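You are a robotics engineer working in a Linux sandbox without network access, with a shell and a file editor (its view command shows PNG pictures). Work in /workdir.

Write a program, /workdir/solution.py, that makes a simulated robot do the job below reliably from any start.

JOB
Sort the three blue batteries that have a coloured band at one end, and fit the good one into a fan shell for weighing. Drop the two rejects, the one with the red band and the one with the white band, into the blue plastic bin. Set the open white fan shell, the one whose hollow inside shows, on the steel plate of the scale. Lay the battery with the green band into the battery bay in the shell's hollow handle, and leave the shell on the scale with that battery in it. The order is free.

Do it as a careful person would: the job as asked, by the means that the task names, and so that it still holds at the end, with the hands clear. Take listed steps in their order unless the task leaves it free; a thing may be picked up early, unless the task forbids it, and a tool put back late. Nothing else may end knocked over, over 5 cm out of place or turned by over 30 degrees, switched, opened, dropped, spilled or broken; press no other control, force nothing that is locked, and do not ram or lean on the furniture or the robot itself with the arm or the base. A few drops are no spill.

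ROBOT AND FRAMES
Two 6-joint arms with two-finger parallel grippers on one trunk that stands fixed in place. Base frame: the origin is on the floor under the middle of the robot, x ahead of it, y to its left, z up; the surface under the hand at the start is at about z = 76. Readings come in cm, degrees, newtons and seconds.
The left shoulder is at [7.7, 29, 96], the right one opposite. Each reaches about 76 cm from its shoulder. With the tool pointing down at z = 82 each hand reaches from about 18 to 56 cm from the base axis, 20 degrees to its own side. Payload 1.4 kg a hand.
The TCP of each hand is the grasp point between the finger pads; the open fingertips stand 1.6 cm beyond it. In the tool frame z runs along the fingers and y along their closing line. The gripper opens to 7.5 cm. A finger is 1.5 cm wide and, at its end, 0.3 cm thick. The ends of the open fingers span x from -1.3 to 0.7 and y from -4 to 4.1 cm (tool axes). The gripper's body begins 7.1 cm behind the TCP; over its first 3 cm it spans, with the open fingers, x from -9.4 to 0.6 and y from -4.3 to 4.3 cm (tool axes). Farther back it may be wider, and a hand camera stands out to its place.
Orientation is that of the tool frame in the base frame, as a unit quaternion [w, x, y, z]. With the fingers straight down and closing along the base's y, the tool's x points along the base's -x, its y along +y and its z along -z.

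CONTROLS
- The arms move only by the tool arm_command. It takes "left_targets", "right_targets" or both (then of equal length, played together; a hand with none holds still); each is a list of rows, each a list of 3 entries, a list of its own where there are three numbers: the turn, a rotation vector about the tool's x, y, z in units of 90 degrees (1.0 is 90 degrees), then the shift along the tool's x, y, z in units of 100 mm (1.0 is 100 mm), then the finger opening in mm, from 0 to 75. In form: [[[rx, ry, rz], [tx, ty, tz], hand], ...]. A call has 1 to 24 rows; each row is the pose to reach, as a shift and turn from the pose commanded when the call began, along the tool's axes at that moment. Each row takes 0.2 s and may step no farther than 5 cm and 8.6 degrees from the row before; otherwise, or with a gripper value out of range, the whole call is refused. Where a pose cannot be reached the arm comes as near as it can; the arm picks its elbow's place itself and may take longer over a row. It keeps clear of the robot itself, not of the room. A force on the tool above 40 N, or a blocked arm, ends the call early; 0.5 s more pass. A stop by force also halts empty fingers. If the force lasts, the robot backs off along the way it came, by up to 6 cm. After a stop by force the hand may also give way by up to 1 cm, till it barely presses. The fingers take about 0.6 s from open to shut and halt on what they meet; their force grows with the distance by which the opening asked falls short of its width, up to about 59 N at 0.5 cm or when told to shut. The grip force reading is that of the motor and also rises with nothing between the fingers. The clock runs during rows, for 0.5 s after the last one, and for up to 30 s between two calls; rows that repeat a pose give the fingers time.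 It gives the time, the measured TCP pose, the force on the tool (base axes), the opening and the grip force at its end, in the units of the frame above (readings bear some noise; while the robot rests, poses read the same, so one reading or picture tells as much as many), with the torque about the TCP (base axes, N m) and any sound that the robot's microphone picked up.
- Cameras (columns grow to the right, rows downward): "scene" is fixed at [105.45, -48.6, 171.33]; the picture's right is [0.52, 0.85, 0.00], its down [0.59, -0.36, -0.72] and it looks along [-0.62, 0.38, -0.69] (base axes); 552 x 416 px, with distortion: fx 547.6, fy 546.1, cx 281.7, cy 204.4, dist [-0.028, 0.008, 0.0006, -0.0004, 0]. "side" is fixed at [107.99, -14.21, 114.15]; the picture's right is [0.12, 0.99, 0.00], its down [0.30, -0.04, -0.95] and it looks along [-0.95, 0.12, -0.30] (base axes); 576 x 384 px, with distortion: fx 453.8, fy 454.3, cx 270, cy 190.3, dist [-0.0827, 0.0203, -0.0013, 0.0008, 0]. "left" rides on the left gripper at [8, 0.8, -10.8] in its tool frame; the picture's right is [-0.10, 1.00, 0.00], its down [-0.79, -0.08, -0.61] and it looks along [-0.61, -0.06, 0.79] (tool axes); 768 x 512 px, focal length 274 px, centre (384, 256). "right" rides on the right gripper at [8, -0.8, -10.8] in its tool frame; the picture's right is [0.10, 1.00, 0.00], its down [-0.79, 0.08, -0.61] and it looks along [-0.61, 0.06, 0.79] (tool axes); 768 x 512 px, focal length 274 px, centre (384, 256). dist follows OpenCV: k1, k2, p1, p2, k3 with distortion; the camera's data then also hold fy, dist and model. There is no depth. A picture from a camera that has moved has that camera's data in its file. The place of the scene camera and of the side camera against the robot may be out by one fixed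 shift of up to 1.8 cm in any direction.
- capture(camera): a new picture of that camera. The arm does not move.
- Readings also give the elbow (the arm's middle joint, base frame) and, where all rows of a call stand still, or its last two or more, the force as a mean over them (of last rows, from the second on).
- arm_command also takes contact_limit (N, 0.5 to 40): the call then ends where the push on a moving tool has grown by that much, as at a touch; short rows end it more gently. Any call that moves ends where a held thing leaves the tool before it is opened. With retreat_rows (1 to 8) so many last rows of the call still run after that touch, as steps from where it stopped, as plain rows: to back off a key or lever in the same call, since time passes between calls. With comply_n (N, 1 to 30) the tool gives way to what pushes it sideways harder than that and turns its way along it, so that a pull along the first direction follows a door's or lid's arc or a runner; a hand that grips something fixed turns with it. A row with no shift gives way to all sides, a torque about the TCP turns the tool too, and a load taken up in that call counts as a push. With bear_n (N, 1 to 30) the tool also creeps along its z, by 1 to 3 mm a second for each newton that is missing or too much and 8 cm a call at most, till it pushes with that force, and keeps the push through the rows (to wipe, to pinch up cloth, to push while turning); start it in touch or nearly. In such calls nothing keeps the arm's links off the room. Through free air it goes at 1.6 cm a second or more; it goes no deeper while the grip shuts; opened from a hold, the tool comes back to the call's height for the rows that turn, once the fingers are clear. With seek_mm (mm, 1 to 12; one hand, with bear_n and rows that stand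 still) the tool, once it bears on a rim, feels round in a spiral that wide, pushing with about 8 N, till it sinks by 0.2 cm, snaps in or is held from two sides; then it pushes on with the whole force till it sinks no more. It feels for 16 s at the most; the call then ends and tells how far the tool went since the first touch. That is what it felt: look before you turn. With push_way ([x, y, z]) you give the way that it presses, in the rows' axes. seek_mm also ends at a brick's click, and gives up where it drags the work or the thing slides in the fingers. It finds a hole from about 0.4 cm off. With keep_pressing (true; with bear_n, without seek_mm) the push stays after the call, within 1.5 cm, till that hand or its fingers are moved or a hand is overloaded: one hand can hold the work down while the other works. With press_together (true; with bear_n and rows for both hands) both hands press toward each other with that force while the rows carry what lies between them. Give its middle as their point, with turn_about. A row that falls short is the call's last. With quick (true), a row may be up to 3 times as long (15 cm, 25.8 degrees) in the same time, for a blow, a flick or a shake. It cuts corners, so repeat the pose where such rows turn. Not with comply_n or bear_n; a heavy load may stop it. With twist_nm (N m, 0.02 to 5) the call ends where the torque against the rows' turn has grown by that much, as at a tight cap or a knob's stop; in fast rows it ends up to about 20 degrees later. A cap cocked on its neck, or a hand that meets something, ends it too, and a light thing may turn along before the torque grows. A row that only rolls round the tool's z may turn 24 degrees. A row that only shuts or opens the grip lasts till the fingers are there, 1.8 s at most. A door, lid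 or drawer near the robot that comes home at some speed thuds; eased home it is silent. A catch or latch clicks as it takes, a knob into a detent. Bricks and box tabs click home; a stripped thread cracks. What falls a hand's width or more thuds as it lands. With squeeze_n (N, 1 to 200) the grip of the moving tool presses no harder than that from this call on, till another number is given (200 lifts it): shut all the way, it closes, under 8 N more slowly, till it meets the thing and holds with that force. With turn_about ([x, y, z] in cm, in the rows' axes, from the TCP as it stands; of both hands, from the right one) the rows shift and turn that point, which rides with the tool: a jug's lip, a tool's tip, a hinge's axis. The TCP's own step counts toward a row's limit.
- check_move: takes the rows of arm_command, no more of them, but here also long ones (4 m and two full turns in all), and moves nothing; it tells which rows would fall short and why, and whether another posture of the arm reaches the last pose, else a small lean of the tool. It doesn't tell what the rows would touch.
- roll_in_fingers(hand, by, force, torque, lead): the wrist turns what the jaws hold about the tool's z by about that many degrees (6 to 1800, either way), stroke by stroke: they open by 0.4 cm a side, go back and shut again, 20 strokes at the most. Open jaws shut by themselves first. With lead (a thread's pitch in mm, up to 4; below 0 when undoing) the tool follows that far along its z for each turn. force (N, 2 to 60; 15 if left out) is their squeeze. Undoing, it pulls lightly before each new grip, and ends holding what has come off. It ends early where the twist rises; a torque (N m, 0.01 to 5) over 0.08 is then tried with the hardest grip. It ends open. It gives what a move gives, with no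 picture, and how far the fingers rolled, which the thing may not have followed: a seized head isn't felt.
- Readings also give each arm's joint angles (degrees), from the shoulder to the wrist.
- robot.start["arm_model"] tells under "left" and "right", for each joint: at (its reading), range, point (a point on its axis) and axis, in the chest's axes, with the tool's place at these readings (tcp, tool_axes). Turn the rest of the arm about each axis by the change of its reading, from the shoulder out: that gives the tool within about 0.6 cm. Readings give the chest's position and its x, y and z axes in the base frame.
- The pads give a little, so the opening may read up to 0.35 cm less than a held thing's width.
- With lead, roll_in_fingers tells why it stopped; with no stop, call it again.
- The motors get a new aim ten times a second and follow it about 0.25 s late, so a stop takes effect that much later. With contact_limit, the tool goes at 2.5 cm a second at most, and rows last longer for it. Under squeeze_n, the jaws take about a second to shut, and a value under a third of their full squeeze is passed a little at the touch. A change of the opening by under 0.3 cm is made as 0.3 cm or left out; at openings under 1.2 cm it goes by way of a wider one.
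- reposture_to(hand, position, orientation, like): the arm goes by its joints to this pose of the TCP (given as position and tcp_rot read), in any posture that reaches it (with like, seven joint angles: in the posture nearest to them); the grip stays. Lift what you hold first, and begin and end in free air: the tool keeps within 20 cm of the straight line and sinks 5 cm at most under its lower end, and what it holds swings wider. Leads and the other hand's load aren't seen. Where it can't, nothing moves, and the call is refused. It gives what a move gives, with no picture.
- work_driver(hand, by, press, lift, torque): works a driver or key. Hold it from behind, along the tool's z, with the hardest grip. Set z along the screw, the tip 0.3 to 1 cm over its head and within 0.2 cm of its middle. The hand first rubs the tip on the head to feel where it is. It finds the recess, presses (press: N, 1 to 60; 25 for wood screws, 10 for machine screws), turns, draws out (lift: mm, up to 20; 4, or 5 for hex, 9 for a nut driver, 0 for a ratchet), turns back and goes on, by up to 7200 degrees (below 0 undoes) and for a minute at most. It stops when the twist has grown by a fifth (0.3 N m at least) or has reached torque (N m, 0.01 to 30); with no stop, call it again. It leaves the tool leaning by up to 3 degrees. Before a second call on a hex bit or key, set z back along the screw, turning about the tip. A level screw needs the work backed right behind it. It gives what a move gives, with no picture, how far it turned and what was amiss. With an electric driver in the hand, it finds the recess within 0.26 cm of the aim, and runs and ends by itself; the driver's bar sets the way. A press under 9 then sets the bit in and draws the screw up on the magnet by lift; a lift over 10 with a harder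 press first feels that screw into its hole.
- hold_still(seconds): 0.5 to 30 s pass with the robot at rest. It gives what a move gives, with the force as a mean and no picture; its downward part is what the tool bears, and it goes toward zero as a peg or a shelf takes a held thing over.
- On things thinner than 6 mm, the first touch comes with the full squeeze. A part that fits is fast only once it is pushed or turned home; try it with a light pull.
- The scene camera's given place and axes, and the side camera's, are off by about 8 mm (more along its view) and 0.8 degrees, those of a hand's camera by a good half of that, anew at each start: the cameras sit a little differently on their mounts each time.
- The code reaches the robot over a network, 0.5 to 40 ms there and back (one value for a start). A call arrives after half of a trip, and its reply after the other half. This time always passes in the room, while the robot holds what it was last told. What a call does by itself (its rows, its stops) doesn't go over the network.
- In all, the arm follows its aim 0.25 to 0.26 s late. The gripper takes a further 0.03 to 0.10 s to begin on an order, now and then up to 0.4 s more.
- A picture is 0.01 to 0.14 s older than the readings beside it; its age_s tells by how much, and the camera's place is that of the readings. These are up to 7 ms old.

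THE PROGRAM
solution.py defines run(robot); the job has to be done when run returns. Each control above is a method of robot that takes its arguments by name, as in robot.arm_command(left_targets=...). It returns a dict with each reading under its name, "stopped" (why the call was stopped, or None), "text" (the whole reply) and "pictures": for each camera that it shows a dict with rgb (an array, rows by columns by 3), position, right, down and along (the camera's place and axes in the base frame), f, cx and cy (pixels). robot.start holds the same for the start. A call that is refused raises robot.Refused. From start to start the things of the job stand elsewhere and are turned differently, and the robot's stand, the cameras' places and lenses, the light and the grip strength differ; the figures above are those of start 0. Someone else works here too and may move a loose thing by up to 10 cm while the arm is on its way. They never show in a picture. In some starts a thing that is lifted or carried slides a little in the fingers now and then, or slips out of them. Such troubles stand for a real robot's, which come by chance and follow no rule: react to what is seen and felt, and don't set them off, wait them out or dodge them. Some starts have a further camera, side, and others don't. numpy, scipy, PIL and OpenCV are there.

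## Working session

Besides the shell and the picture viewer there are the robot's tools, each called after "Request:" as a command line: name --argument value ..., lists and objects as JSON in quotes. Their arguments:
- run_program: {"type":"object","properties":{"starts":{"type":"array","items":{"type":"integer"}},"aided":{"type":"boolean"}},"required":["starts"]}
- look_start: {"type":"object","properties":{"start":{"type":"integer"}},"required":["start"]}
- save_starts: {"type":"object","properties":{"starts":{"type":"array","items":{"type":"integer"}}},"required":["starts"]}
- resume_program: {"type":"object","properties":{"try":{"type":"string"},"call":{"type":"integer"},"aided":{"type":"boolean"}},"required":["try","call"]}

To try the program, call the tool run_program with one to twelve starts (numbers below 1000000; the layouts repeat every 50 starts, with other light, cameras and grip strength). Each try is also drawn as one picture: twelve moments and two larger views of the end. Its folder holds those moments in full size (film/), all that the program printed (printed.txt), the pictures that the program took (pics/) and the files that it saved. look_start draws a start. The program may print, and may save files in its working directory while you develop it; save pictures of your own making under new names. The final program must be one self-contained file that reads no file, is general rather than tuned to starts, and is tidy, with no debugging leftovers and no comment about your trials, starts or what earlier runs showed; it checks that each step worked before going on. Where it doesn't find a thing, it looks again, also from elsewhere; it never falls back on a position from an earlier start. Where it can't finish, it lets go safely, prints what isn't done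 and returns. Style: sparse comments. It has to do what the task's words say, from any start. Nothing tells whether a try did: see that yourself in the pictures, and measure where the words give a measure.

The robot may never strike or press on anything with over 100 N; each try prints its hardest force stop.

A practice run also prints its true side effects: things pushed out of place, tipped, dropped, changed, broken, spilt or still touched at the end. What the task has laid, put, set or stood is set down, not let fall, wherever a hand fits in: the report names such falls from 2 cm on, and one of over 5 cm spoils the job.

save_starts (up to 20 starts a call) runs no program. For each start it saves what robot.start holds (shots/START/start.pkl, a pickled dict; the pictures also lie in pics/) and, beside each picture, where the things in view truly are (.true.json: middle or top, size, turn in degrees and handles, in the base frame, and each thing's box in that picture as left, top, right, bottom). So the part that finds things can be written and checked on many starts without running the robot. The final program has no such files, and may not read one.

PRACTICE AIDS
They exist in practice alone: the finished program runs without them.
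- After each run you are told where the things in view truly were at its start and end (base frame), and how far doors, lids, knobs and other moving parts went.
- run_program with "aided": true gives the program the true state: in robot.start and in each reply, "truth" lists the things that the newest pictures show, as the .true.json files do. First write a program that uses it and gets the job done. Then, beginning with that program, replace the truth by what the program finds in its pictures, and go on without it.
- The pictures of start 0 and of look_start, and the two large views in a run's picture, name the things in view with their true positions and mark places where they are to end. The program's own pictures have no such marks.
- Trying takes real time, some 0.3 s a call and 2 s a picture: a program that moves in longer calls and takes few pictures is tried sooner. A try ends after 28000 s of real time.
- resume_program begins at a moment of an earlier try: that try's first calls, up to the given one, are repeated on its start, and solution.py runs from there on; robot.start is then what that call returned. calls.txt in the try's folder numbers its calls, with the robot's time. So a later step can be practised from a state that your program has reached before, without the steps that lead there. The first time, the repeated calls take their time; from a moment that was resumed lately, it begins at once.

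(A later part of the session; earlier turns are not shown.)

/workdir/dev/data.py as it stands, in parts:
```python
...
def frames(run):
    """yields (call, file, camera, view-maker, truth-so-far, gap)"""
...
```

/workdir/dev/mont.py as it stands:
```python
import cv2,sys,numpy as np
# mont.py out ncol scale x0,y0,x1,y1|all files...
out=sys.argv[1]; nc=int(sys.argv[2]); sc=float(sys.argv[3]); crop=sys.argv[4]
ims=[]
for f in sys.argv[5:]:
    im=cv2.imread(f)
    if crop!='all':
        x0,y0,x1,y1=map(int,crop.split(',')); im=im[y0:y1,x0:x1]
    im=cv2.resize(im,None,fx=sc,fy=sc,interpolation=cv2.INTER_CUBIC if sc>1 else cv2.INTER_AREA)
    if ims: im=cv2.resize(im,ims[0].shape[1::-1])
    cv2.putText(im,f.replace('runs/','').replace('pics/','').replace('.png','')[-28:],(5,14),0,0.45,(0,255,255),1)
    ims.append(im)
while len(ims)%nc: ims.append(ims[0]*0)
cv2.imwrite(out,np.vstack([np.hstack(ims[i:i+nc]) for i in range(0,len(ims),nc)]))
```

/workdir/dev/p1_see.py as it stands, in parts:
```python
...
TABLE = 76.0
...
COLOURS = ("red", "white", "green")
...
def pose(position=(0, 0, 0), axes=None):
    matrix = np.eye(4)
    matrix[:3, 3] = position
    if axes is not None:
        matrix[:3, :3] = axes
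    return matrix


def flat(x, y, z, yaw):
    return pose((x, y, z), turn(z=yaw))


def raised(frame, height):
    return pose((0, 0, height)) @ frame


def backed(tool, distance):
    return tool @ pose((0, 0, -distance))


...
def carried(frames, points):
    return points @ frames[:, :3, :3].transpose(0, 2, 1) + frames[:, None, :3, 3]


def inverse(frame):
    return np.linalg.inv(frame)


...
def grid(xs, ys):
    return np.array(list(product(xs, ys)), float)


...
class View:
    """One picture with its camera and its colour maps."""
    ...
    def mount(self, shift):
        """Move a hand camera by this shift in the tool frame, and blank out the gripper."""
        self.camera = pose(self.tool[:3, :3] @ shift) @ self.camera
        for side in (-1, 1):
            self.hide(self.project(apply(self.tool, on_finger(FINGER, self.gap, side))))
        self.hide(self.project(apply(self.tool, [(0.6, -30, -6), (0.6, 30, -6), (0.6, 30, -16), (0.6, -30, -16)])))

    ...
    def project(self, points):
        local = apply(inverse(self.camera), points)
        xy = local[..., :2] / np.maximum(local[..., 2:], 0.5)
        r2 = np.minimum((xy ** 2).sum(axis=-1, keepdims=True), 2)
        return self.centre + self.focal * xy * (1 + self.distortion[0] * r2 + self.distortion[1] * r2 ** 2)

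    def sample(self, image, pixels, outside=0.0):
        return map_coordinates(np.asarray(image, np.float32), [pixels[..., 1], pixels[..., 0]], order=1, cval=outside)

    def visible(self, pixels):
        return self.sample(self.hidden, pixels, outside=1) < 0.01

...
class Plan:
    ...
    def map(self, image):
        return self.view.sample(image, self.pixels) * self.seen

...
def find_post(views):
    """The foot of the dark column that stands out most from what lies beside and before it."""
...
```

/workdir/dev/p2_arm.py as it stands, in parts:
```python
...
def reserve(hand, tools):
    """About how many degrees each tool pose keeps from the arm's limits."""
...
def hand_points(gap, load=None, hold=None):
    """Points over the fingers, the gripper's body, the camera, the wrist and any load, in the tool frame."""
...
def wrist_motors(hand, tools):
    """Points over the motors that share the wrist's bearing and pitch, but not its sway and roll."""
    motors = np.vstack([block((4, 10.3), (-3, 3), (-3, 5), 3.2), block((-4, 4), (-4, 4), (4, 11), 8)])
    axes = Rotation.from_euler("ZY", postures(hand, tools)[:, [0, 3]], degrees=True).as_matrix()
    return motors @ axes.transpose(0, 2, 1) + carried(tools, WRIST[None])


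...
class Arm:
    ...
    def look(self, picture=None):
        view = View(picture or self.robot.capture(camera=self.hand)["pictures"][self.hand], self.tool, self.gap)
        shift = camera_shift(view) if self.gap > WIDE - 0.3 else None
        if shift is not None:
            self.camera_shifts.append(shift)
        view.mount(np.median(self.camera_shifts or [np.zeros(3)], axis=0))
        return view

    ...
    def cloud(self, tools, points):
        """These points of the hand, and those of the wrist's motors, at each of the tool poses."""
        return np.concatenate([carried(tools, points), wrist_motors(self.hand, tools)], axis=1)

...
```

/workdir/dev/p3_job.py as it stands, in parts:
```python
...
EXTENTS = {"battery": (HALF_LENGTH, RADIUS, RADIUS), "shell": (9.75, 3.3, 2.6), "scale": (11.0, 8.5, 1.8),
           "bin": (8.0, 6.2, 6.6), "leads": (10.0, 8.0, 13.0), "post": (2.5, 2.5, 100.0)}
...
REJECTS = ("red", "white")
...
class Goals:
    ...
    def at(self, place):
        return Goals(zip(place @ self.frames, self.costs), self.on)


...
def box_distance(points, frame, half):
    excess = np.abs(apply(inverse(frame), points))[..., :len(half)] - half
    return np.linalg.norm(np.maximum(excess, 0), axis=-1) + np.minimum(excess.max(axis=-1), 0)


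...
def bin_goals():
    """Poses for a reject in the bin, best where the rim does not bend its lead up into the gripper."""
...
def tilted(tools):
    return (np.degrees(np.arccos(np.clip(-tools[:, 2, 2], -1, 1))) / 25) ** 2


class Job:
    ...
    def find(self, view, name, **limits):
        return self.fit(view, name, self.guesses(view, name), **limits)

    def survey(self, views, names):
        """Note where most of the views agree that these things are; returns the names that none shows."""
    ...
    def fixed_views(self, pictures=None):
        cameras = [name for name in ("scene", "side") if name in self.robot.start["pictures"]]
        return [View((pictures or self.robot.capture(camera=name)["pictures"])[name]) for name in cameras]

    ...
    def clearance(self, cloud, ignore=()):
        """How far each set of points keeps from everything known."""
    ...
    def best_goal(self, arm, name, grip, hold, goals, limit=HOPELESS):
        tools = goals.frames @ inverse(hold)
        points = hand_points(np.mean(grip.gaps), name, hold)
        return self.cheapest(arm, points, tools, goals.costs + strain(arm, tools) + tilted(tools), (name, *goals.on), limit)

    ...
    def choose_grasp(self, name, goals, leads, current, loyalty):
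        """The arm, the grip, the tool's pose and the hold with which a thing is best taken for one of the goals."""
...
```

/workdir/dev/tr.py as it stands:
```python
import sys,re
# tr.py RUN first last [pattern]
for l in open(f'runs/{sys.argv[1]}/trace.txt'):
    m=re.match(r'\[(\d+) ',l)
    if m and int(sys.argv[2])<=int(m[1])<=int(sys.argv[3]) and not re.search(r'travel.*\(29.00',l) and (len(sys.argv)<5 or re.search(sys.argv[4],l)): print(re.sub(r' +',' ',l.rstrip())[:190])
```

```bash
cd /workdir; python3 dev/tr.py 027_start107 170 182 'survey|binned' | cut -c1-260; grep -m3 '^\[174 .*survey' runs/027_start107/trace.txt | cut -c1-330; echo; python3 dev/tr.py 027_start107 112 122 | cut -c1-170; echo; python3 dev/tr.py 027_start115 14 42 | cut -c1-170
```

```text
[174 212s] survey [('scale', '(34.56 -26.27 76.00 y-0.5)'), ('bin', '(36.71 23.65 76.00 y77.6)'), ('shell', '(35.50 -27.52 77.80 y-91.3)'), ('green', '(39.14 -28.39 78.70 y90.7)')] missing [
[174 212s] binned white True (32.25 24.25 77.50 y-80.0) TRUE [36.5, 20.7, 77.3] y-82.0 t4
[174 212s] binned red False TRUE [39.1, 22.3, 77.3] y-85.0 t21
[174 212s] binned red True (37.75 22.75 77.50 y-90.0) TRUE [39.1, 22.3, 77.3] y-85.0 t21
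[181 221s] survey [('scale', '(34.56 -26.27 76.00 y-0.5)'), ('bin', '(36.74 23.63 76.00 y77.7)'), ('shell', '(35.51 -27.52 77.80 y-91.3)'), ('green', '(39.14 -28.39 78.70 y90.9)')] missing [
[181 221s] binned white True (32.25 24.25 77.50 y-80.0) TRUE [36.5, 20.7, 77.3] y-82.0 t4
[181 221s] binned red False TRUE [39.1, 22.3, 77.3] y-85.0 t21
[181 221s] binned red True (37.75 22.75 77.50 y-90.0) TRUE [39.1, 22.3, 77.3] y-85.0 t21
[174 212s] survey [('scale', '(34.56 -26.27 76.00 y-0.5)'), ('bin', '(36.71 23.65 76.00 y77.6)'), ('shell', '(35.50 -27.52 77.80 y-91.3)'), ('green', '(39.14 -28.39 78.70 y90.7)')] missing []

[114 154s] survey [('green', '(39.32 -25.90 78.70 y97.1)')] missing []
[115 159s] travel right (38.54 -26.44 87.96 y-82.7) lean -0 side 0 off [0.0, -0.1, 0.3]
[116 159s] sight shell (37.69 -26.79 77.33 y-82.6) sh 1.00 su 0.84 tilt [2.3, 1.2] tool-in [-0.16, 0.93, 10.95] TRUE [37.9, -27.1, 79.1] y-80.0 t0
[116 159s] seat False [1.32, 0.35, 0.45] x [1.0, 0.03, 0.01] fit [1.0, 1.0] TRUE [37.7, -25.1, 79.1] y101.0 t54
[116 159s] grasp green right 2.6 (0.50 0.00 1.50 y180.0) lean -0 side 0 at (37.69 -24.81 79.03 y99.0)
[117 161s] travel right (37.61 -24.31 89.53 y-81.0) lean -0 side 0 off [-0.4, 0.0, -0.5]
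[118 161s] sight green (37.31 -24.61 79.25 y98.9) sh 1.00 su 1.00 tilt [0.9, 0.2] tool-in [0.36, 0.08, 9.78] TRUE [37.7, -25.1, 79.1] y101.0 t54
[118 161s] grasp green right 2.6 (0.50 0.00 1.50 y180.0) lean -0 side 0 at (37.31 -24.61 79.25 y98.9)
[119 163s] move (37.24 -24.17 83.75 y-81.1) err [0.53, 0.05, 0.87] trail [-0.1, -0.09, -0.37] F [-2.9, -0.7, 1.3]
[120 163s] sight green (37.33 -24.97 79.31 y99.1) sh 1.00 su 1.00 tilt [0.6, 0.1] tool-in [0.77, -0.57, 5.31] TRUE [37.7, -25.1, 79.1] y101.0 t54
[121 164s] STOP stopped in row 3 (right hand): the force on the tool passed its limit at 40 N (the readings are from after the stop); the commanded pose is now the measur
[121 164s] SETBACK in move : the right arm stopped: stopped in row 3 (right hand): the force on the tool passed its limit at 40 N (the readings are from after the stop); 
[121 164s] == recover

[14 49s] hold red [0.03, 0.02, 0.67] x-axis [-1.0, -0.01, 0.09] z [-0.09, -0.0, -1.0] gap 1.76 fit [0.46, 1.0] TRUE [39.5, 15.4, 80.1] y45.0 t0
[14 49s] == bring bin
[15 53s] travel left (44.18 31.18 88.07 y-82.0) lean 20 side -0 off [-0.2, -0.3, 0.1]
[16 53s] sight bin (44.41 32.18 76.48 y112.1) sh 0.77 su 0.91 tilt [-0.8, -3.9] tool-in [-1.05, 0.88, 11.71] TRUE [44.6, 32.0, 79.3] y-158.0 t0
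[17 54s] move (44.45 31.98 86.64 y-82.2) err [0.0, -0.36, 0.23] trail [0.19, 0.65, -0.35] F [-5.5, -1.5, 0.7]
[25 61s] borne [1.03, -0.18, 0.16] trail [-0.84, 0.47, -1.28]
[26 63s] grip 3.2 gap 3.16
[27 65s] move (45.67 27.53 90.65 y-82.3) err [-1.2, 0.81, -1.87] trail [0.34, -0.24, 0.67] F [-1.0, -0.4, -2.7]
[28 67s] grip 7.5 gap 7.48
[29 68s] STOP stopped in row 4 (left hand): the arm was blocked; the commanded pose is now the measured one
[29 68s] SETBACK in discard : the left arm stopped: stopped in row 4 (left hand): the arm was blocked; the commanded pose is now the measured one
[29 68s] == recover
[30 69s] == discard red
[30 69s] == overview
[35 75s] survey [] missing ['red']
[36 78s] travel left (36.00 24.00 94.00 y180.0) lean -0 side 0 off [-0.0, 0.0, 0.2]
[37 78s] survey [] missing ['red']
[37 78s] binned red False TRUE [45.1, 32.2, 77.3] y95.0 t7
[38 82s] travel left (42.00 6.00 94.00 y140.0) lean -0 side 0 off [0.3, 0.0, 0.5]
[39 82s] survey [] missing ['red']
[39 82s] binned red False TRUE [45.1, 32.2, 77.3] y95.0 t7
[40 84s] travel left (30.00 6.00 94.00 y170.0) lean -0 side 0 off [0.1, 0.1, -0.2]
[41 84s] survey [] missing ['red']
[41 84s] binned red True (44.00 29.75 77.50 y100.0) TRUE [45.1, 32.2, 77.3] y95.0 t7
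[41 84s] == discard white
[41 84s] grasp white left 3.5 (-1.59 -0.11 1.06 y-2.2) lean -20 side -6 at (21.49 16.60 76.90 y133.3)
[42 90s] travel left (25.41 13.89 86.37 y131.1) lean -20 side -6 off [0.1, -0.1, 0.4]
```

```bash
cd /workdir; python3 - <<'EOF'
import pickle,numpy as np
log,_=pickle.load(open('runs/027_start115/log.pkl','rb'))
for i in (25,27,28,29,30):
    n,kw,q=log[i]; print(i,n,q.get('left_position'),q.get('left_force'),q.get('left_joint angles'),q.get('left_elbow'),q.get('left_wrist_torque'))
print(np.round(np.array([r[0]+r[1] for r in log[29][1]['left_targets']]),2))
print(log[29][2]['text'][:600])
EOF
grep -m1 survey runs/027_start115/trace.txt | cut -c1-300; cat dev/pic.py; ls runs/027_start115/pics | head -30 | tr '\n' ' '
```

```text
25 arm_command [45.48, 31.8, 79.3] [-0.2, -2.0, 4.4] [-0.1, 36.9, 0.0, 98.7, 45.3, 110.4, 97.4] [23.91, 30.0, 117.11] [-0.04, 0.04, -0.01]
27 arm_command [44.47, 28.34, 88.78] [-1.0, -0.4, -2.7] [5.0, 30.5, 0.0, 85.9, 69.6, 110.2, 103.8] [21.3, 28.61, 118.7] [0.06, -0.02, -0.03]
28 arm_command [44.48, 28.29, 88.84] [1.9, 0.7, -1.7] [5.1, 30.4, 0.0, 85.8, 69.7, 110.1, 103.9] [21.31, 28.6, 118.81] [0.0, 0.02, -0.05]
29 arm_command [44.36, 27.95, 92.08] [-0.4, -0.3, -0.9] [0.0, 26.3, 0.0, 84.6, 71.4, 97.9, 97.4] [19.72, 29.99, 119.7] [0.0, -0.02, 0.01]
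30 hold_still [44.35, 27.95, 92.08] [0.5, -0.7, -0.5] [0.0, 26.3, 0.0, 84.6, 71.4, 97.9, 97.4] [19.72, 29.99, 119.7] [-0.03, -0.02, -0.02]
[[ 0.    0.08  0.   -0.07  0.01 -0.17]
 [ 0.    0.15  0.   -0.14  0.02 -0.34]
 [ 0.    0.23  0.   -0.22  0.03 -0.51]
 [ 0.    0.23  0.   -0.22  0.03 -0.51]]
t: 67.8
left_position: [44.36, 27.95, 92.08]
left_tcp_rot: [-0.039, 0.749, -0.659, -0.06]
left_force: [-0.4, -0.3, -0.9]
left_wrist_torque: [0.0, -0.02, 0.01]
left_finger_gap: 7.48
left_finger_force: 0.1
left_joint angles: [0.0, 26.3, 0.0, 84.6, 71.4, 97.9, 97.4]
left_elbow: [19.72, 29.99, 119.7]
right_position: [29.0, -39.95, 99.91]
right_tcp_rot: [-0.005, 0.173, 0.985, -0.001]
right_force: [-1.0, 0.5, -0.3]
right_wrist_torque: [0.01, -0.02, 0.01]
right_finger_gap: 7.51
right_finger_force: 0.0
right_joint angles: [-22.8, 5.3, 0.0, 94.7, 80.4, 90.2, -2.8]
right_elbow: [10.11, -31.72, 122.31]
l
[0 0s] survey [('scale', '(36.24 -21.50 76.00 y-0.1)'), ('bin', '(43.59 32.91 76.00 y113.5)'), ('red', '(39.12 15.84 76.90 y43.6)'), ('white', '(21.49 16.60 76.90 y133.3)'), ('shell', '(53.71 -1.37 76.00 y80.3)'), ('green', '(38.85 6.79 76.90 y-152.3)')] missing []
import pickle,sys,glob
# pic.py run n... -> files of the pictures taken by those calls
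log,_=pickle.load(open(f'runs/{sys.argv[1]}/log.pkl','rb')); k={}; F={}
for n,(nm,kw,o) in enumerate(log):
    for c in o['pictures']:
        F[n]=sorted(glob.glob(f'runs/{sys.argv[1]}/pics/*_{c}.png'))[k.get(c,0)]; k[c]=k.get(c,0)+1
print(*[F[min(m for m in F if m>=int(a))] for a in sys.argv[2:]])
000_left.json 000_left.png 000_right.json 000_right.png 000_scene.json 000_scene.png 000_side.json 000_side.png 004_left.json 004_left.png 007_left.json 007_left.png 010_left.json 010_left.png 013_left.json 013_left.png 017_left.json 017_left.png 020_left.json 020_left.png 039_scene.json 039_scene.png 040_side.json 040_side.png 041_left.json 041_left.png 042_right.json 042_right.png 044_left.json 044_left.png 
```

View /workdir/runs/027_start115/film.png

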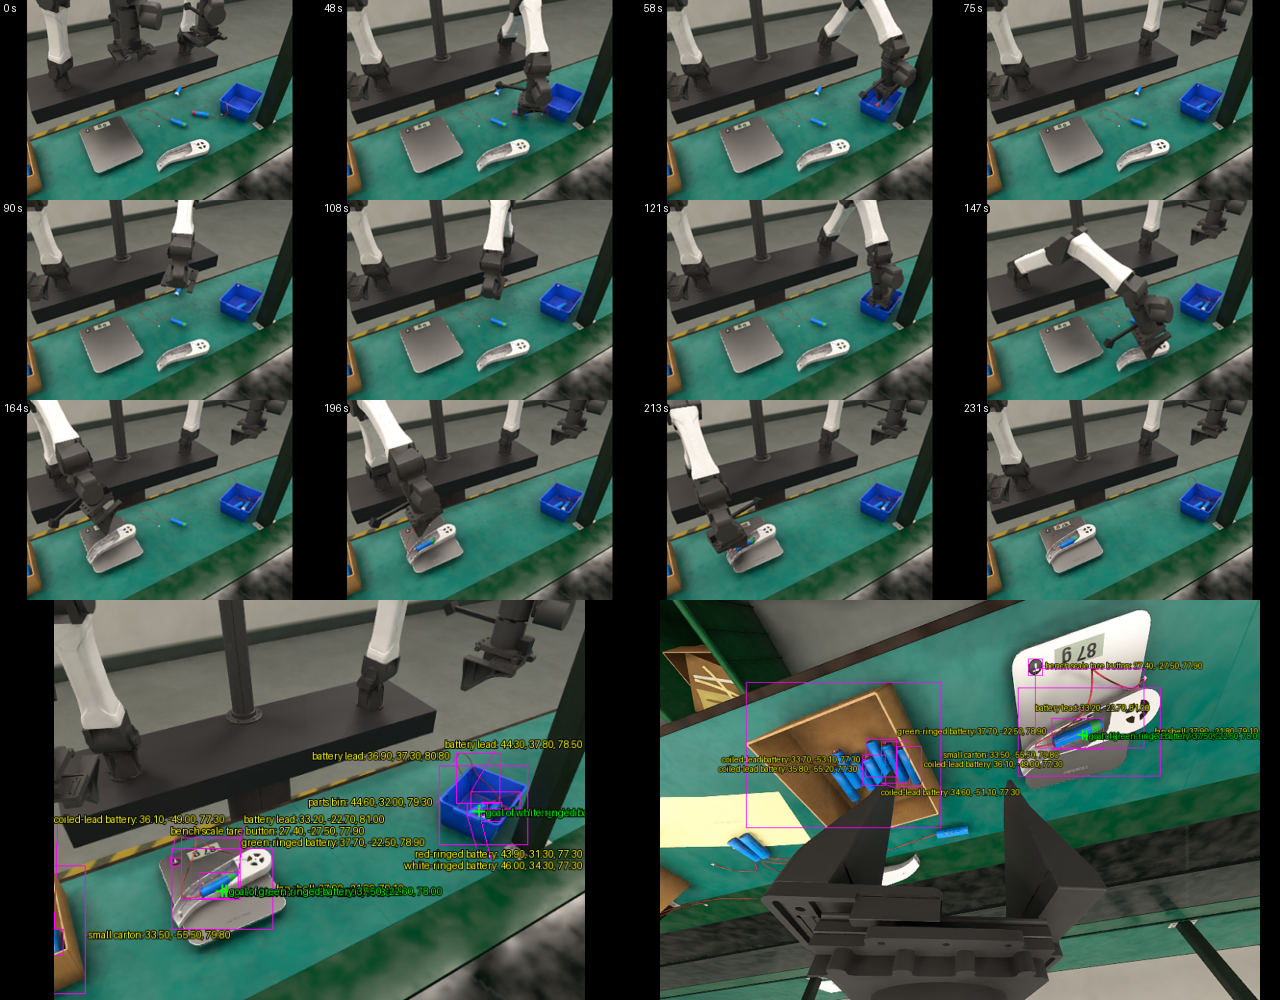

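```bash
cd /workdir/dev; cat data.py | head -30; cat > /tmp/t1.py <<'EOF'
import pickle,sys,json,glob
sys.path.insert(0,'/workdir/dev')
from p3_job import *
from PIL import Image
run='/workdir/runs/027_start115'
log,_=pickle.load(open(run+'/log.pkl','rb'))
print(log[29][2]['text'][-420:])
def tool(q,h='left'):
    w,x,y,z=q[h+'_tcp_rot']; return pose(q[h+'_position'],Rotation.from_quat([x,y,z,w]).as_matrix())
views=[]
for c,p in log[0][2]['pictures'].items():
    p=dict(p); p['rgb']=np.array(Image.open(f'{run}/pics/000_{c}.png').convert('RGB'))
    v=View(p,*( (tool(log[0][2],c),7.5) if c in('left','right') else ()))
    if c in('left','right'): v.mount(np.zeros(3))
    views.append(v)
post=find_post(views); print(post[:2,3])
for i in (17,25,27,28,29):
    T=tool(log[i][2])[None]; pts=np.concatenate([carried(T,hand_points(7.5)),wrist_motors('left',T)],axis=1)[0]
    d=box_distance(pts,post,np.array(EXTENTS['post'])); print(i,d.min().round(1),pts[d.argmin()].round(1),reserve('left',T))
EOF
python3 /tmp/t1.py; grep -l "was blocked" /workdir/runs/*/trace.txt
```

```text
import pickle,glob,sys,cv2,json; sys.path.insert(0,'/workdir/dev')
from p3_job import *
TN={'red':'red-ringed battery','white':'white-ringed battery','green':'green-ringed battery','shell':'fan shell','bin':'parts bin','scale':'bench scale'}
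class R: pass
def frames(run):
    """yields (call, file, camera, view-maker, truth-so-far, gap)"""
    log,ev=pickle.load(open(f'{run}/log.pkl','rb')); files={c:sorted(glob.glob(f'{run}/pics/*_{c}.png')) for c in('left','right','scene','side')}; k={c:0 for c in files}
    r=R(); r.start=log[0][2]; arms={h:Arm(r,h) for h in('left','right')}; truth={}
    sh={h:next((e[4] for e in ev[::-1] if e[1]==h),np.zeros(3)) for h in arms}
    for n,(name,kw,o) in enumerate(log):
        if 'left_position' in o:
            for a in arms.values(): a.read(o)
        for t in o.get('truth',[]): truth[t['name']]=t
        for c,p in o['pictures'].items():
            f=files[c][k[c]]; k[c]+=1
            def mk(f=f,p=p,c=c,T=arms[c].tool if c in arms else None,g=arms[c].gap if c in arms else None):
                v=View({**p,'rgb':cv2.imread(f)[...,::-1]},T,g)
                if T is not None: v.mount(sh[c])
                return v
            yield n,f,c,mk,dict(truth),(arms[c].gap if c in arms else None),{e[2]:e[3] for e in ev if e[0]==n}
ight_joint angles: [-22.8, 5.3, 0.0, 94.7, 80.4, 90.2, -2.8]
right_elbow: [10.11, -31.72, 122.31]
left joints allow a turn about the tool's z of: [220.0, -20.0]
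the left forearm leant on something, up to 17 N
chest position: [-0.01, -0.01, 96.02]
chest axes: [[1.0, 0.0, 0.0], [0.0, 1.0, 0.0], [0.0, 0.0, 1.0]]
stops so far: 1
stopped in row 4 (left hand): the arm was blocked; the commanded pose is now the measured one
[55. 38.]
17 2.0 [50.5 35.5 98.7] [20.36413737]
25 1.3 [51.2 35.5 91.4] [20.5621902]
27 2.2 [50.3 35.4 98.6] [14.0976072]
28 2.3 [50.2 35.4 98.7] [14.0027995]
29 2.5 [50.2 34.6 99.9] [16.55079715]
/workdir/runs/006_start27/trace.txt
/workdir/runs/008_start0/trace.txt
/workdir/runs/014_start25/trace.txt
/workdir/runs/027_start115/trace.txt
```

```bash
cd /workdir; python3 - <<'EOF'
import pickle,glob,re,collections
C=collections.Counter(); n=0
for f in sorted(glob.glob('runs/*/log.pkl')):
    log,_=pickle.load(open(f,'rb')); n+=1; out=[]
    for i,(nm,kw,q) in enumerate(log):
        for l in q.get('text','').split('\n'):
            k=re.sub(r'-?[\d.]+','#',l)
            if not re.match(r'(left|right)_|t:|chest|(left|right) joints allow|stops so far',l): C[k[:110]]+=1
            if 'leant' in l: out.append((i,l[4:]))
    if out: print(f[5:-8],out[:3],len(out))
print(n)
for k,c in C.most_common(30): print(c,k)
EOF
```

```text
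Traceback (most recent call last):
  File "<stdin>", line 4, in <module>
ValueError: too many values to unpack (expected 2)
```

```bash
cd /workdir; cat > dev/leant.py <<'EOF'
import pickle,glob,re,collections,sys
C=collections.Counter(); n=0
for f in sorted(glob.glob(f'runs/{sys.argv[1]}/log.pkl')):
    log=pickle.load(open(f,'rb')); log=log[0] if isinstance(log,tuple) else log; n+=1; out=[]
    for i,x in enumerate(log):
        q=x[-1] if isinstance(x,(tuple,list)) else x
        if not isinstance(q,dict): continue
        for l in q.get('text','').split('\n'):
            k=re.sub(r'-?[\d.]+','#',l)
            if not re.match(r'(left|right)_|t:|chest|(left|right) joints allow|stops so far',l): C[k[:110]]+=1
            if 'leant' in l: out.append((i,l[4:]))
    if out: print(f[5:-8],out[:3],len(out))
print(n)
if len(sys.argv)>2:
    for k,c in C.most_common(30): print(c,k)
EOF
python3 dev/leant.py '*' 1
```

```text
006_start27 [(39, 'left forearm leant on something, up to 20 N')] 1
027_start115 [(19, 'left forearm leant on something, up to 6 N'), (20, 'left forearm leant on something, up to 8 N'), (21, 'left forearm leant on something, up to 8 N')] 8
115
5065 taken
112 
12 right hand out of reach, approached as far as the arm can: row # (row #: the arm can't take that pose from thi
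11 stopped in row # (right hand): the held thing left the tool; the commanded pose is now the measured one
9 the left forearm leant on something, up to # N
6 right hand out of reach, approached as far as the arm can: row # (row #: joint # at its end (# is at the shoul
4 left hand out of reach, approached as far as the arm can: row # (row #: the arm can't take that pose from this
4 stopped in row # (right hand): the force on the tool passed its limit at # N (the readings are from after the 
4 heard: thud
2 stopped in row # (left hand): the arm was blocked; the commanded pose is now the measured one
2 stopped in row # (left hand): the held thing left the tool; the commanded pose is now the measured one
1 stopped in row # (right hand): the arm was blocked; the commanded pose is now the measured one
1 left hand out of reach, approached as far as the arm can: row # (row #: joint # at its end (# is at the should
1 left hand out of reach, approached as far as the arm can: row # (row #: the arm is stretched; short by # cm an
1 stopped in row # (left hand): the arm was blocked (hand on something outside); the commanded pose is now the m
```

```bash
cd /workdir; cat > dev/t_post.py <<'EOF'
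import pickle,sys,json,glob
sys.path.insert(0,'/workdir/dev')
from p3_job import *
from multiprocessing import Pool
class R: pass
def one(s):
    r=R(); r.start=pickle.load(open(f'/workdir/shots/{s}/start.pkl','rb')); j=Job(r); P=r.start['pictures']
    views=j.fixed_views(P)+[a.look(P[a.hand]) for a in j.arms]
    T=json.load(open(glob.glob(f'/workdir/shots/{s}/pics/*scene.true.json')[0]))
    T=T if isinstance(T,list) else next(v for v in T.values() if isinstance(v,list))
    g=lambda n:next(np.array(t['centre'][:2]) for t in T if t['name']==n)
    p=find_post(views)[:2,3]
    return s,g('bench scale'),p-g('bench scale'),g('parts bin')-g('bench scale'),len(views)
with Pool(8) as P: out=P.map(one,range(40))
print(' '.join(f"{s}:({sc[0]:.0f},{sc[1]:.0f})[{d[0]:.1f},{d[1]:.1f}]b[{b[0]:.0f},{b[1]:.0f}]" for s,sc,d,b,n in out))
D=np.array([o[2] for o in out]); print(np.median(D,axis=0),D.std(axis=0))
EOF
python3 dev/t_post.py; python3 dev/mont.py dev/a.png 2 1 all $(python3 dev/pic.py 027_start115 0 | cut -d' ' -f1 | sed 's/_[a-z]*.png/_scene.png/') runs/027_start115/pics/000_side.png runs/027_start115/pics/000_left.png runs/027_start115/pics/041_left.png
```

```text
0:(36,-27)[20.0,55.0]b[10,45] 1:(41,-27)[22.0,58.0]b[5,50] 2:(41,-27)[20.0,56.0]b[3,55] 3:(41,-22)[17.0,56.0]b[7,47] 4:(41,-22)[17.0,59.0]b[8,50] 5:(46,-32)[19.0,58.0]b[3,55] 6:(36,-22)[21.0,55.0]b[10,52] 7:(36,-27)[20.0,57.0]b[2,50] 8:(36,-22)[18.0,59.0]b[10,52] 9:(46,-22)[18.0,58.0]b[2,47] 10:(36,-27)[19.0,57.0]b[3,54] 11:(36,-22)[20.0,57.0]b[7,53] 12:(36,-22)[21.0,58.0]b[9,53] 13:(36,-22)[17.0,61.0]b[6,47] 14:(36,-27)[21.0,57.0]b[1,46] 15:(36,-22)[19.0,53.0]b[9,54] 16:(36,-27)[21.0,56.0]b[3,49] 17:(46,-22)[19.0,57.0]b[-2,47] 18:(41,-27)[18.0,56.0]b[7,48] 19:(36,-17)[22.0,58.0]b[6,50] 20:(36,-22)[19.0,57.0]b[11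,52] 21:(41,-17)[21.0,54.0]b[14,45] 22:(41,-27)[17.0,59.0]b[11,52] 23:(41,-27)[18.0,57.0]b[5,55] 24:(36,-27)[22.0,57.0]b[10,51] 25:(36,-17)[20.0,56.0]b[10,46] 26:(41,-27)[19.0,59.0]b[14,41] 27:(36,-27)[21.0,55.0]b[8,52] 28:(36,-22)[20.0,56.0]b[12,48] 29:(36,-27)[21.0,56.0]b[4,51] 30:(36,-22)[19.0,57.0]b[13,42] 31:(41,-27)[19.0,60.0]b[5,51] 32:(36,-22)[20.0,59.0]b[11,52] 33:(36,-22)[17.0,56.0]b[6,55] 34:(36,-27)[21.0,58.0]b[7,58] 35:(41,-22)[18.0,57.0]b[9,45] 36:(36,-27)[20.0,57.0]b[16,41] 37:(36,-27)[17.0,57.0]b[8,52] 38:(36,-27)[21.0,57.0]b[9,51] 39:(46,-22)[22.0,56.0]b[2,48]
[20. 57.] [1.56504792 1.55704046]
```

View /workdir/dev/a.png

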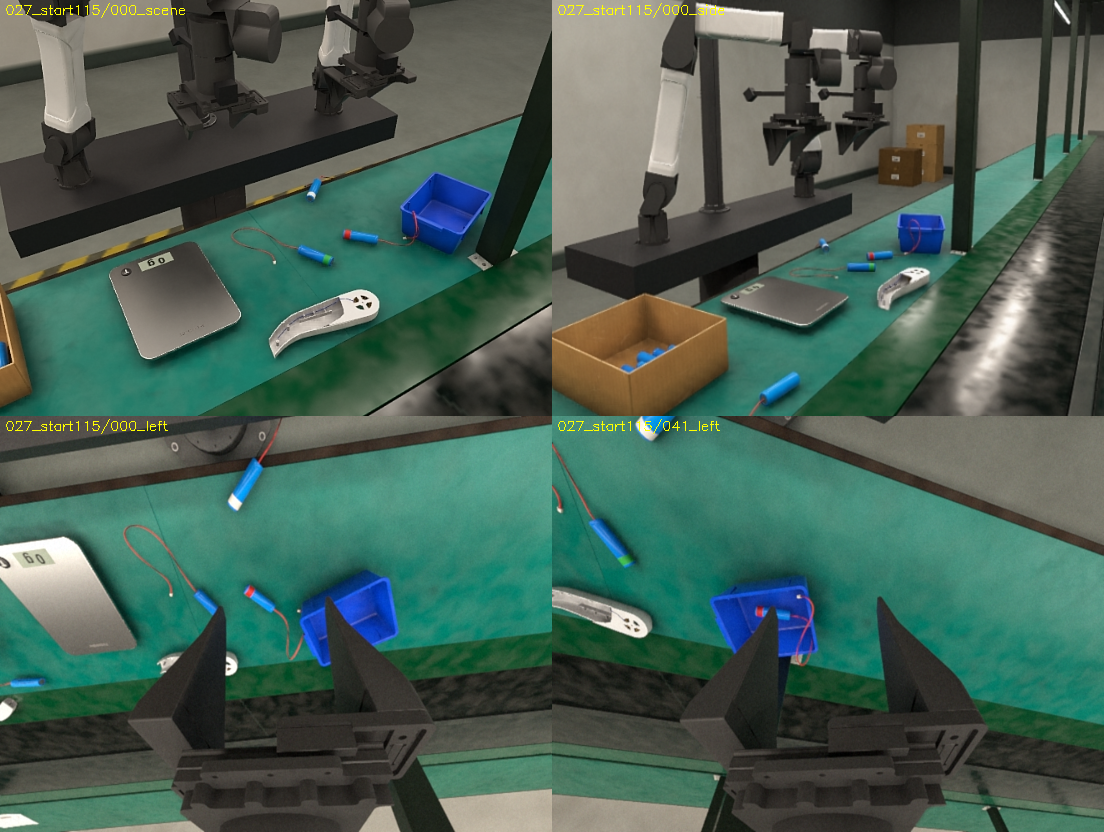

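```bash
cd /workdir; cat dev/plan0.py; cat > dev/t_room.py <<'EOF'
import pickle,sys,glob
sys.path.insert(0,'/workdir/dev')
from p3_job import *
def tool(q,h):
    w,x,y,z=q[h+'_tcp_rot']; return pose(q[h+'_position'],Rotation.from_quat([x,y,z,w]).as_matrix())
out=[]
for f in sorted(sum((glob.glob(f'/workdir/runs/{a}/log.pkl') for a in sys.argv[1:]),[])):
    log,_=pickle.load(open(f,'rb'))
    sc=next((t['centre'] for t in log[0][2].get('truth',[]) if t['name']=='bench scale'),None)
    if sc is None: continue
    post=flat(sc[0]+19.5,sc[1]+57,76,0); best=(99,)
    for i,(n,kw,q) in enumerate(log):
        if 'left_position' not in q: continue
        for h in ('left','right'):
            T=tool(q,h)[None]; a=carried(T,hand_points(q[h+'_finger_gap']))[0]; b=wrist_motors(h,T)[0]
            for nm,pts in (('hand',a),('motor',b)):
                best=min(best,(round(float(box_distance(pts,post,np.array((2,2,100))).min()),1),i,nm))
    out.append((best,f[14:-8]))
out.sort(); print(len(out)); print(' '.join(f'{r}:{b[0]}@{b[1]}{b[2][0]}' for b,r in out[:32]))
EOF
python3 dev/t_room.py '01[5-9]*' '02*'
```

```text
import sys,time,pickle,json; sys.path.insert(0,'dev')
from p3_job import *
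class R: pass
for s in range(int(sys.argv[1]),int(sys.argv[2])):
    r=R(); r.start=pickle.load(open(f'shots/{s}/start.pkl','rb')); j=Job(r); t0=time.time()
    P=r.start['pictures']; views=j.fixed_views(P)+[a.look(P[a.hand]) for a in j.arms]
    j.things['post']=find_post(views); miss=j.survey(views,['scale','bin','shell',*COLOURS]); t1=time.time()
    out=[]
    gb=bin_goals().at(j.things['bin'])
    gs=Goals([(flat(PAN_MIDDLE,0,1.8,h+y),abs(y-7)/30) for y in range(-20,31,10) for h in(90,-90)],on=('scale',))
    for n,g in(('red',gb),('white',gb),('shell',gs.at(j.things['scale'])),('green',Goals([(j.things['scale']@flat(PAN_MIDDLE,0,1.8,100)@SEAT,0)],on=('scale','shell')))):
        if len(sys.argv)>3 and n!=sys.argv[3]: continue
        try: a,gr,t,h=j.choose_grasp(n,g,[],None,1.5)
        except OutOfReach: out.append('OUT'); continue
        c,b=j.best_goal(a,n,gr,h,g)
        o=('WALL ' if gr is BY_WALL else '')+'%s l%d s%d g%.1f'%(a.hand[0],np.degrees(np.arcsin(-t[2,0])).round(),np.degrees(np.arcsin(t[2,1])).round(),c)
        if n in REJECTS:
            G=inverse(j.things['bin'])@g.frames[b]
            o+=' %s p%d y%d T%d'%('C' if t[0,0]>0 else '-',np.degrees(np.arcsin(G[2,0])).round(),yaw_of(G).round(),25*np.sqrt(tilted((g.frames[b]@inverse(h))[None]))[0])
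        out.append(o)
    print(s,miss,out,'%.1f %.1f'%(t1-t0,time.time()-t1),flush=True)
87
027_start115:-0.1@19m 022_start112:0.4@27m 017_start56:0.6@53m 020_start71:0.8@62h 015_start15:0.9@64m 025_start106:1.1@56m 022_start82:1.3@28m 017_start61:1.4@35m 025_start111:1.5@30m 026_start115:1.5@32m 025_start104:1.5@81m 023_start127:1.6@47h 026_start122:1.7@14h 027_start122:1.8@44h 015_start20:1.8@49h 025_start108:1.8@64m 026_start125:2.0@52h 022_start83:2.0@85h 022_start84:2.1@44m 023_start83:2.1@67h 024_start83:2.3@66h 022_start77:2.4@28m 017_start58:2.4@50h 020_start74:2.4@54h 015_start36:2.6@76h 017_start54:2.7@26h 025_start120:2.7@44h 020_start72:2.7@51h 020_start52:2.8@51m 022_start88:2.8@52h 020_start51:2.8@62m 023_start138:2.9@29m
```

```bash
cd /workdir; cat > dev/t_post2.py <<'EOF'
import pickle,sys,json,glob
sys.path.insert(0,'/workdir/dev')
from p3_job import *
from multiprocessing import Pool
class R: pass
def one(s):
    r=R(); r.start=pickle.load(open(f'/workdir/shots/{s}/start.pkl','rb')); j=Job(r); P=r.start['pictures']
    views=j.fixed_views(P)+[a.look(P[a.hand]) for a in j.arms]
    T=json.load(open(glob.glob(f'/workdir/shots/{s}/pics/*scene.true.json')[0]))
    T=T if isinstance(T,list) else next(v for v in T.values() if isinstance(v,list))
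    g=lambda n:next(np.array(t['centre'][:2]) for t in T if t['name']==n)
    true=g('bench scale')+(19.5,57)
    j.survey(views,['scale','bin']); out={}
    out['all']=find_post(views)[:2,3]-true
    out['binavg']=j.things['bin'][:2,3]-g('parts bin')
    for nm,v in zip(('scene','side') if len(views)==4 else ('scene',),views):
        p=find_post([v])[:2,3]; b=j.find(v,'bin'); out[nm]=p-true
        if b:
            out[nm+'_bin']=b.pose[:2,3]-g('parts bin'); out[nm+'_rel']=p-true-out[nm+'_bin']
    out['fixed']=find_post(views[:-2])[:2,3]-true
    return out
with Pool(8) as P: out=P.map(one,range(40))
for k in out[0]:
    D=np.array([o[k] for o in out if k in o]); m=np.median(D,axis=0); e=np.linalg.norm(D-m,axis=1); print(k,len(D),m.round(1),np.percentile(e,[50,80,95,100]).round(1))
EOF
python3 dev/t_post2.py
```

```text
all 40 [0.5 0. ] [2.  3.  3.6 5. ]
binavg 40 [-0.2 -0.3] [0.8 1.3 1.7 2.2]
scene 40 [-1.5  0. ] [ 2.2  4.3  9.6 85.6]
scene_bin 39 [ 0.1 -0.2] [1.7 2.5 3.8 4.4]
scene_rel 39 [-1.7  0.3] [ 1.1  3.3  9.1 85.7]
side 40 [-0.5  1. ] [ 2.8  7.2 24.3 86.7]
side_bin 38 [-0.2  0.2] [1.3 1.9 2.7 4.4]
side_rel 38 [-0.7  0.9] [ 2.5  4.9 27.  87. ]
fixed 40 [-0.5  0. ] [1.7 2.8 3.6 4.5]
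```

```bash
cd /workdir; cat > dev/t_post3.py <<'EOF'
import pickle,sys,json,glob
sys.path.insert(0,'/workdir/dev')
import p3_job
from p3_job import *
from multiprocessing import Pool
class R: pass
def one(s):
    r=R(); r.start=pickle.load(open(f'/workdir/shots/{s}/start.pkl','rb')); j=Job(r); P=r.start['pictures']
    views=j.fixed_views(P)+[a.look(P[a.hand]) for a in j.arms]
    T=json.load(open(glob.glob(f'/workdir/shots/{s}/pics/*scene.true.json')[0]))
    T=T if isinstance(T,list) else next(v for v in T.values() if isinstance(v,list))
    g=lambda n:next(np.array(t['centre'][:2]) for t in T if t['name']==n)
    true=flat(*g('bench scale')+(19.5,57),76,0)
    j.things['post']=find_post(views); j.survey(views,['scale','bin','shell',*COLOURS]); gb=bin_goals().at(j.things['bin']); out=[]
    for half in HALVES:
        EXTENTS['post']=(half,half,100.); row=[]
        for n in REJECTS:
            try: a,gr,t,h=j.choose_grasp(n,gb,[],None,1.5)
            except OutOfReach: row.append((np.nan,)*6); continue
            c,b=j.best_goal(a,n,gr,h,gb); G=gb.frames[b]@inverse(h); pts=hand_points(3.2)
            room=lambda Ts,post:box_distance(a.cloud(np.array(Ts),pts),post,np.array((2,2,100))).min()
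            Ts=[G,raised(G,8),backed(G,12)]; K=j.things[n]@t
            row.append((room(Ts,true),room(Ts,j.things['post']),room([K,backed(K,9)],true),gb.costs[b],25*np.sqrt(tilted(G[None]))[0],j.clearance(a.cloud(G[None],hand_points(1.75,n,h)),(n,'post'))[0]))
        out.append(row)
    return out
HALVES=[float(a) for a in sys.argv[1:]]
with Pool(8) as P: out=np.array(P.map(one,range(40)))
for i,h in enumerate(HALVES):
    D=out[:,i].reshape(-1,6); print(h,'out',np.isnan(D[:,0]).sum())
    for k,nm in enumerate(('true room','est room','pick room','leadcost','tilt','binroom')): print('   ',nm,np.nanpercentile(D[:,k],[0,5,15,50,85,100]).round(1))
EOF
time python3 dev/t_post3.py 2.5 4 5.5
```

```text
Still running in the background as job /tmp/bash_jobs.1000/10bf00b3a0bd (pid 9527).
```

```bash
nproc; uptime; top -bn1 | head -18 | cut -c1-100
```

```text
2
 01:45:42 up  7:23,  0 users,  load average: 8.26, 7.22, 4.15
top - 01:45:42 up  7:23,  0 users,  load average: 8.32, 7.25, 4.17
Tasks: 91 total, 9 running, 82 sleep, 0 d-sleep, 0 stopped, 0 zombie
%Cpu(s):100.0 us,  0.0 sy,  0.0 ni,  0.0 id,  0.0 wa,  0.0 hi,  0.0 si,  0.0 st 
MiB Mem :   3984.7 total,   2842.3 free,   1010.2 used,    369.0 buff/cache     
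MiB Swap:      0.0 total,      0.0 free,      0.0 used.   2974.6 avail Mem 

  PID USER      PR  NI    VIRT    RES    SHR S  %CPU  %MEM     TIME+ COMMAND
 9534 agent     20   0  579524 134520  21592 R  29.8   3.3   2:28.17 python3.13
 9536 agent     20   0  578580 134256  22296 R  29.8   3.3   2:28.88 python3.13
 9535 agent     20   0  580660 136380  22300 R  24.8   3.3   2:28.17 python3.13
 9539 agent     20   0  582388 138316  22472 R  24.8   3.4   2:28.85 python3.13
 9540 agent     20   0  580544 136288  22300 R  24.8   3.3   2:28.70 python3.13
 9533 agent     20   0  582708 137964  21820 R  19.8   3.4   2:28.45 python3.13
 9537 agent     20   0  584884 140592  22300 R  19.8   3.4   2:28.04 python3.13
 9538 agent     20   0  579856 135596  22300 R  19.8   3.3   2:27.37 python3.13
    1 root      10 -10   66012  13684   9956 S   0.0   0.3   1:23.33 process_a+
    2 root      20   0       0      0      0 S   0.0   0.0   0:00.00 kthreadd
    3 root      20   0       0      0      0 S   0.0   0.0   0:00.00 pool_work+
```

```bash
cat /tmp/bash_jobs.1000/10bf00b3a0bd/stdout /tmp/bash_jobs.1000/10bf00b3a0bd/stderr
```

```text
2.5 out 0
    true room [ 1.5  2.1  3.   5.3  7.6 12.7]
    est room [ 2.4  3.   3.6  5.3  7.8 14.1]
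    pick room [ 8.2 11.6 16.8 22.9 32.1 39.1]
    leadcost [0.  0.  0.  0.2 4.  5.2]
    tilt [ 0.  3.  5. 18. 23. 26.]
    binroom [0.3 0.7 0.8 1.2 1.6 2.1]
4.0 out 0
    true room [ 2.6  3.4  4.4  6.6  8.2 12.7]
    est room [ 3.8  4.4  4.9  6.2  8.8 14.1]
    pick room [ 9.4 11.6 16.1 23.5 32.6 39.2]
    leadcost [0.  0.  0.  0.3 4.  5.4]
    tilt [ 0.   2.9  5.  18.  24.8 29.8]
    binroom [0.2 0.4 0.5 1.  1.5 2.1]
5.5 out 0
    true room [ 2.6  4.7  5.2  7.2  9.5 12.7]
    est room [ 4.6  5.2  5.7  7.3  9.6 14.1]
    pick room [ 9.5 11.2 16.4 23.4 32.2 39.1]
    leadcost [0.  0.  0.  1.  4.  5.4]
    tilt [ 0.   5.   8.  19.7 24.8 29.8]
    binroom [-0.1  0.1  0.4  0.8  1.4  2.1]

real	19m41.774s
user	38m6.889s
sys	0m0.970s
```

```bash
cd /workdir; cat > dev/t_post4.py <<'EOF'
import pickle,sys,json,glob
sys.path.insert(0,'/workdir/dev')
from p3_job import *
from multiprocessing import Pool
class R: pass
spots = grid(np.arange(44, 76), np.arange(-60, 60))
def ev(view,inner,outer):
    feet = np.column_stack([spots, np.full(len(spots), TABLE)])
    columns = feet + np.arange(2, 30, 2)[:, None, None] * (0, 0, 1)
    def dark(points):
        pixels = view.project(points)
        return np.where(view.visible(pixels), view.sample(view.darkness, pixels), np.nan)
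    ray = (feet - view.camera[:3, 3]) * (1, 1, 0)
    ray /= np.linalg.norm(ray, axis=1, keepdims=True)
    across = np.cross(ray, (0, 0, 1))
    beside = np.fmax(dark(columns - outer * across), dark(columns + outer * across))
    step = np.clip(np.minimum(dark(columns - inner*across), dark(columns + inner*across)) - beside, -0.15, 0.15)
    foot = np.mean([dark(feet + k * ray) - dark(feet - (k + 4) * ray) for k in (-1, 0, 1, 2)], axis=0)
    return (np.nansum(step, axis=0) / np.maximum(np.isfinite(step).sum(axis=0), 8)).reshape(32,120), np.nan_to_num(np.clip(foot, -0.2, 0.2)).reshape(32,120)
def one(s):
    r=R(); r.start=pickle.load(open(f'/workdir/shots/{s}/start.pkl','rb')); j=Job(r); P=r.start['pictures']
    views=j.fixed_views(P)+[a.look(P[a.hand]) for a in j.arms]
    T=json.load(open(glob.glob(f'/workdir/shots/{s}/pics/*scene.true.json')[0]))
    T=T if isinstance(T,list) else next(v for v in T.values() if isinstance(v,list))
    g=lambda n:next(np.array(t['centre'][:2]) for t in T if t['name']==n)
    B=[j.find(v,'bin',shown=.6) for v in views]
    return dict(true=g('bench scale')+(19.5,57),bin=g('parts bin'),B=[b and b.pose[:2,3] for b in B],E={k:[ev(v,*k) for v in views] for k in((1,5),(1.5,4))},n=len(views))
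with Pool(2) as P: out=P.map(one,range(40))
pickle.dump(out,open('/tmp/post.pkl','wb'))
EOF
export OMP_NUM_THREADS=1; time python3 dev/t_post4.py
cat > /tmp/t2.py <<'EOF'
import pickle,numpy as np
from scipy.ndimage import gaussian_filter,shift
O=pickle.load(open('/tmp/post.pkl','rb')); print([o['n'] for o in O].count(4))
def est(o,k,sig,anchor,wh,wf,use):
    B=[o['B'][i] for i in use]; seen=[b for b in B if b is not None]; m=np.mean(seen,axis=0); S=0
    for i,b in zip(use,B):
        a,f=o['E'][k][i]; e=(a+wf*f)*(wh if i>=o['n']-2 else 1)
        if anchor and b is not None: e=shift(e,m-b,order=1,mode='nearest')
        S=S+e
    if sig: S=gaussian_filter(S,sig)
    return np.array(np.unravel_index(S.argmax(),S.shape))+(44,-60)-o['true']
for use in ([0,1,2,3],[0,2,3]):
  for k in ((1,5),(1.5,4)):
    for sig,anchor,wh,wf in ((0,0,.7,.5),(1.2,0,.7,.5),(0,1,.7,.5),(1.2,1,.7,.5),(1.2,1,.3,.5),(1.2,1,.7,1),(1.2,0,.3,1),(1.2,1,.3,1)):
        D=np.array([est(o,k,sig,anchor,wh,wf,use) for o in O if o['n']==4]); m=np.median(D,axis=0)
        print(len(use),k,sig,anchor,wh,wf,m.round(1),np.percentile(np.linalg.norm(D-m,axis=1),[50,80,95,100]).round(1))
EOF
python3 /tmp/t2.py
```

```text
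40
4 (1, 5) 0 0 0.7 0.5 [0.5 0. ] [2.  3.  3.6 5. ]
4 (1, 5) 1.2 0 0.7 0.5 [0.5 0. ] [ 1.7  2.2  4.2 25. ]
4 (1, 5) 0 1 0.7 0.5 [0.5 0. ] [1.4 2.2 3.2 3.6]
4 (1, 5) 1.2 1 0.7 0.5 [-0.5  0. ] [1.  2.  2.3 3. ]
4 (1, 5) 1.2 1 0.3 0.5 [-0.5  0. ] [1.  1.4 2.3 3. ]
4 (1, 5) 1.2 1 0.7 1 [-0.5  0. ] [ 1.2  2.   4.  87. ]
4 (1, 5) 1.2 0 0.3 1 [0. 0.] [ 1.8  2.5 28.1 90.9]
4 (1, 5) 1.2 1 0.3 1 [-0.5  0. ] [ 1.2  2.   2.8 24.7]
4 (1.5, 4) 0 0 0.7 0.5 [0.5 0. ] [ 2.   2.9  7.2 90.9]
4 (1.5, 4) 1.2 0 0.7 0.5 [0.5 0. ] [ 2.   2.4 27.  90.9]
4 (1.5, 4) 0 1 0.7 0.5 [0. 0.] [1.1 1.8 2.1 3.2]
4 (1.5, 4) 1.2 1 0.7 0.5 [0.5 0. ] [ 1.2  2.  10.1 62.8]
4 (1.5, 4) 1.2 1 0.3 0.5 [-0.5  0. ] [ 1.   1.5  3.  23.8]
4 (1.5, 4) 1.2 1 0.7 1 [-0.5  0. ] [ 1.4  2.4 56.3 90.8]
4 (1.5, 4) 1.2 0 0.3 1 [0.5 0. ] [ 2.   3.1 56.4 90.9]
4 (1.5, 4) 1.2 1 0.3 1 [-0.5  0. ] [ 1.   2.   4.7 83.7]
3 (1, 5) 0 0 0.7 0.5 [ 0.5 -1. ] [ 2.2  3.6  7.4 45.3]
3 (1, 5) 1.2 0 0.7 0.5 [ 0.5 -0.5] [ 1.9  3.4  7.8 45.8]
3 (1, 5) 0 1 0.7 0.5 [ 0.5 -1. ] [ 2.   3.   5.4 45.9]
3 (1, 5) 1.2 1 0.7 0.5 [ 0.5 -1. ] [ 1.4  3.7 12.1 52.6]
3 (1, 5) 1.2 1 0.3 0.5 [-0.5  0. ] [ 1.4  2.2  6.4 52.9]
3 (1, 5) 1.2 1 0.7 1 [ 0.5 -1. ] [ 2.   3.3 35.1 87. ]
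3 (1, 5) 1.2 0 0.3 1 [0.5 0. ] [ 2.2  3.2  9.5 85.8]
3 (1, 5) 1.2 1 0.3 1 [-0.5 -0.5] [ 1.1  2.1  8.1 53.4]
3 (1.5, 4) 0 0 0.7 0.5 [ 0.5 -1. ] [ 2.2  3.2  6.8 47.5]
3 (1.5, 4) 1.2 0 0.7 0.5 [ 0.5 -1. ] [ 2.2  4.6 35.4 80.2]
3 (1.5, 4) 0 1 0.7 0.5 [ 0.5 -1. ] [ 1.4  2.4 11.  47.2]
3 (1.5, 4) 1.2 1 0.7 0.5 [ 0.5 -1. ] [ 1.7  5.2 20.7 35.5]
3 (1.5, 4) 1.2 1 0.3 0.5 [-0.5 -1. ] [ 1.4  2.2  7.5 47.5]
3 (1.5, 4) 1.2 1 0.7 1 [ 0.5 -1. ] [ 2.2 31.3 55.2 87. ]
3 (1.5, 4) 1.2 0 0.3 1 [ 0.5 -1. ] [ 2.2  3.3 34.9 85.8]
3 (1.5, 4) 1.2 1 0.3 1 [-0.5 -1. ] [ 1.4  3.2 31.8 46.6]
real	0m9.643s
user	0m18.350s
sys	0m0.304s
```

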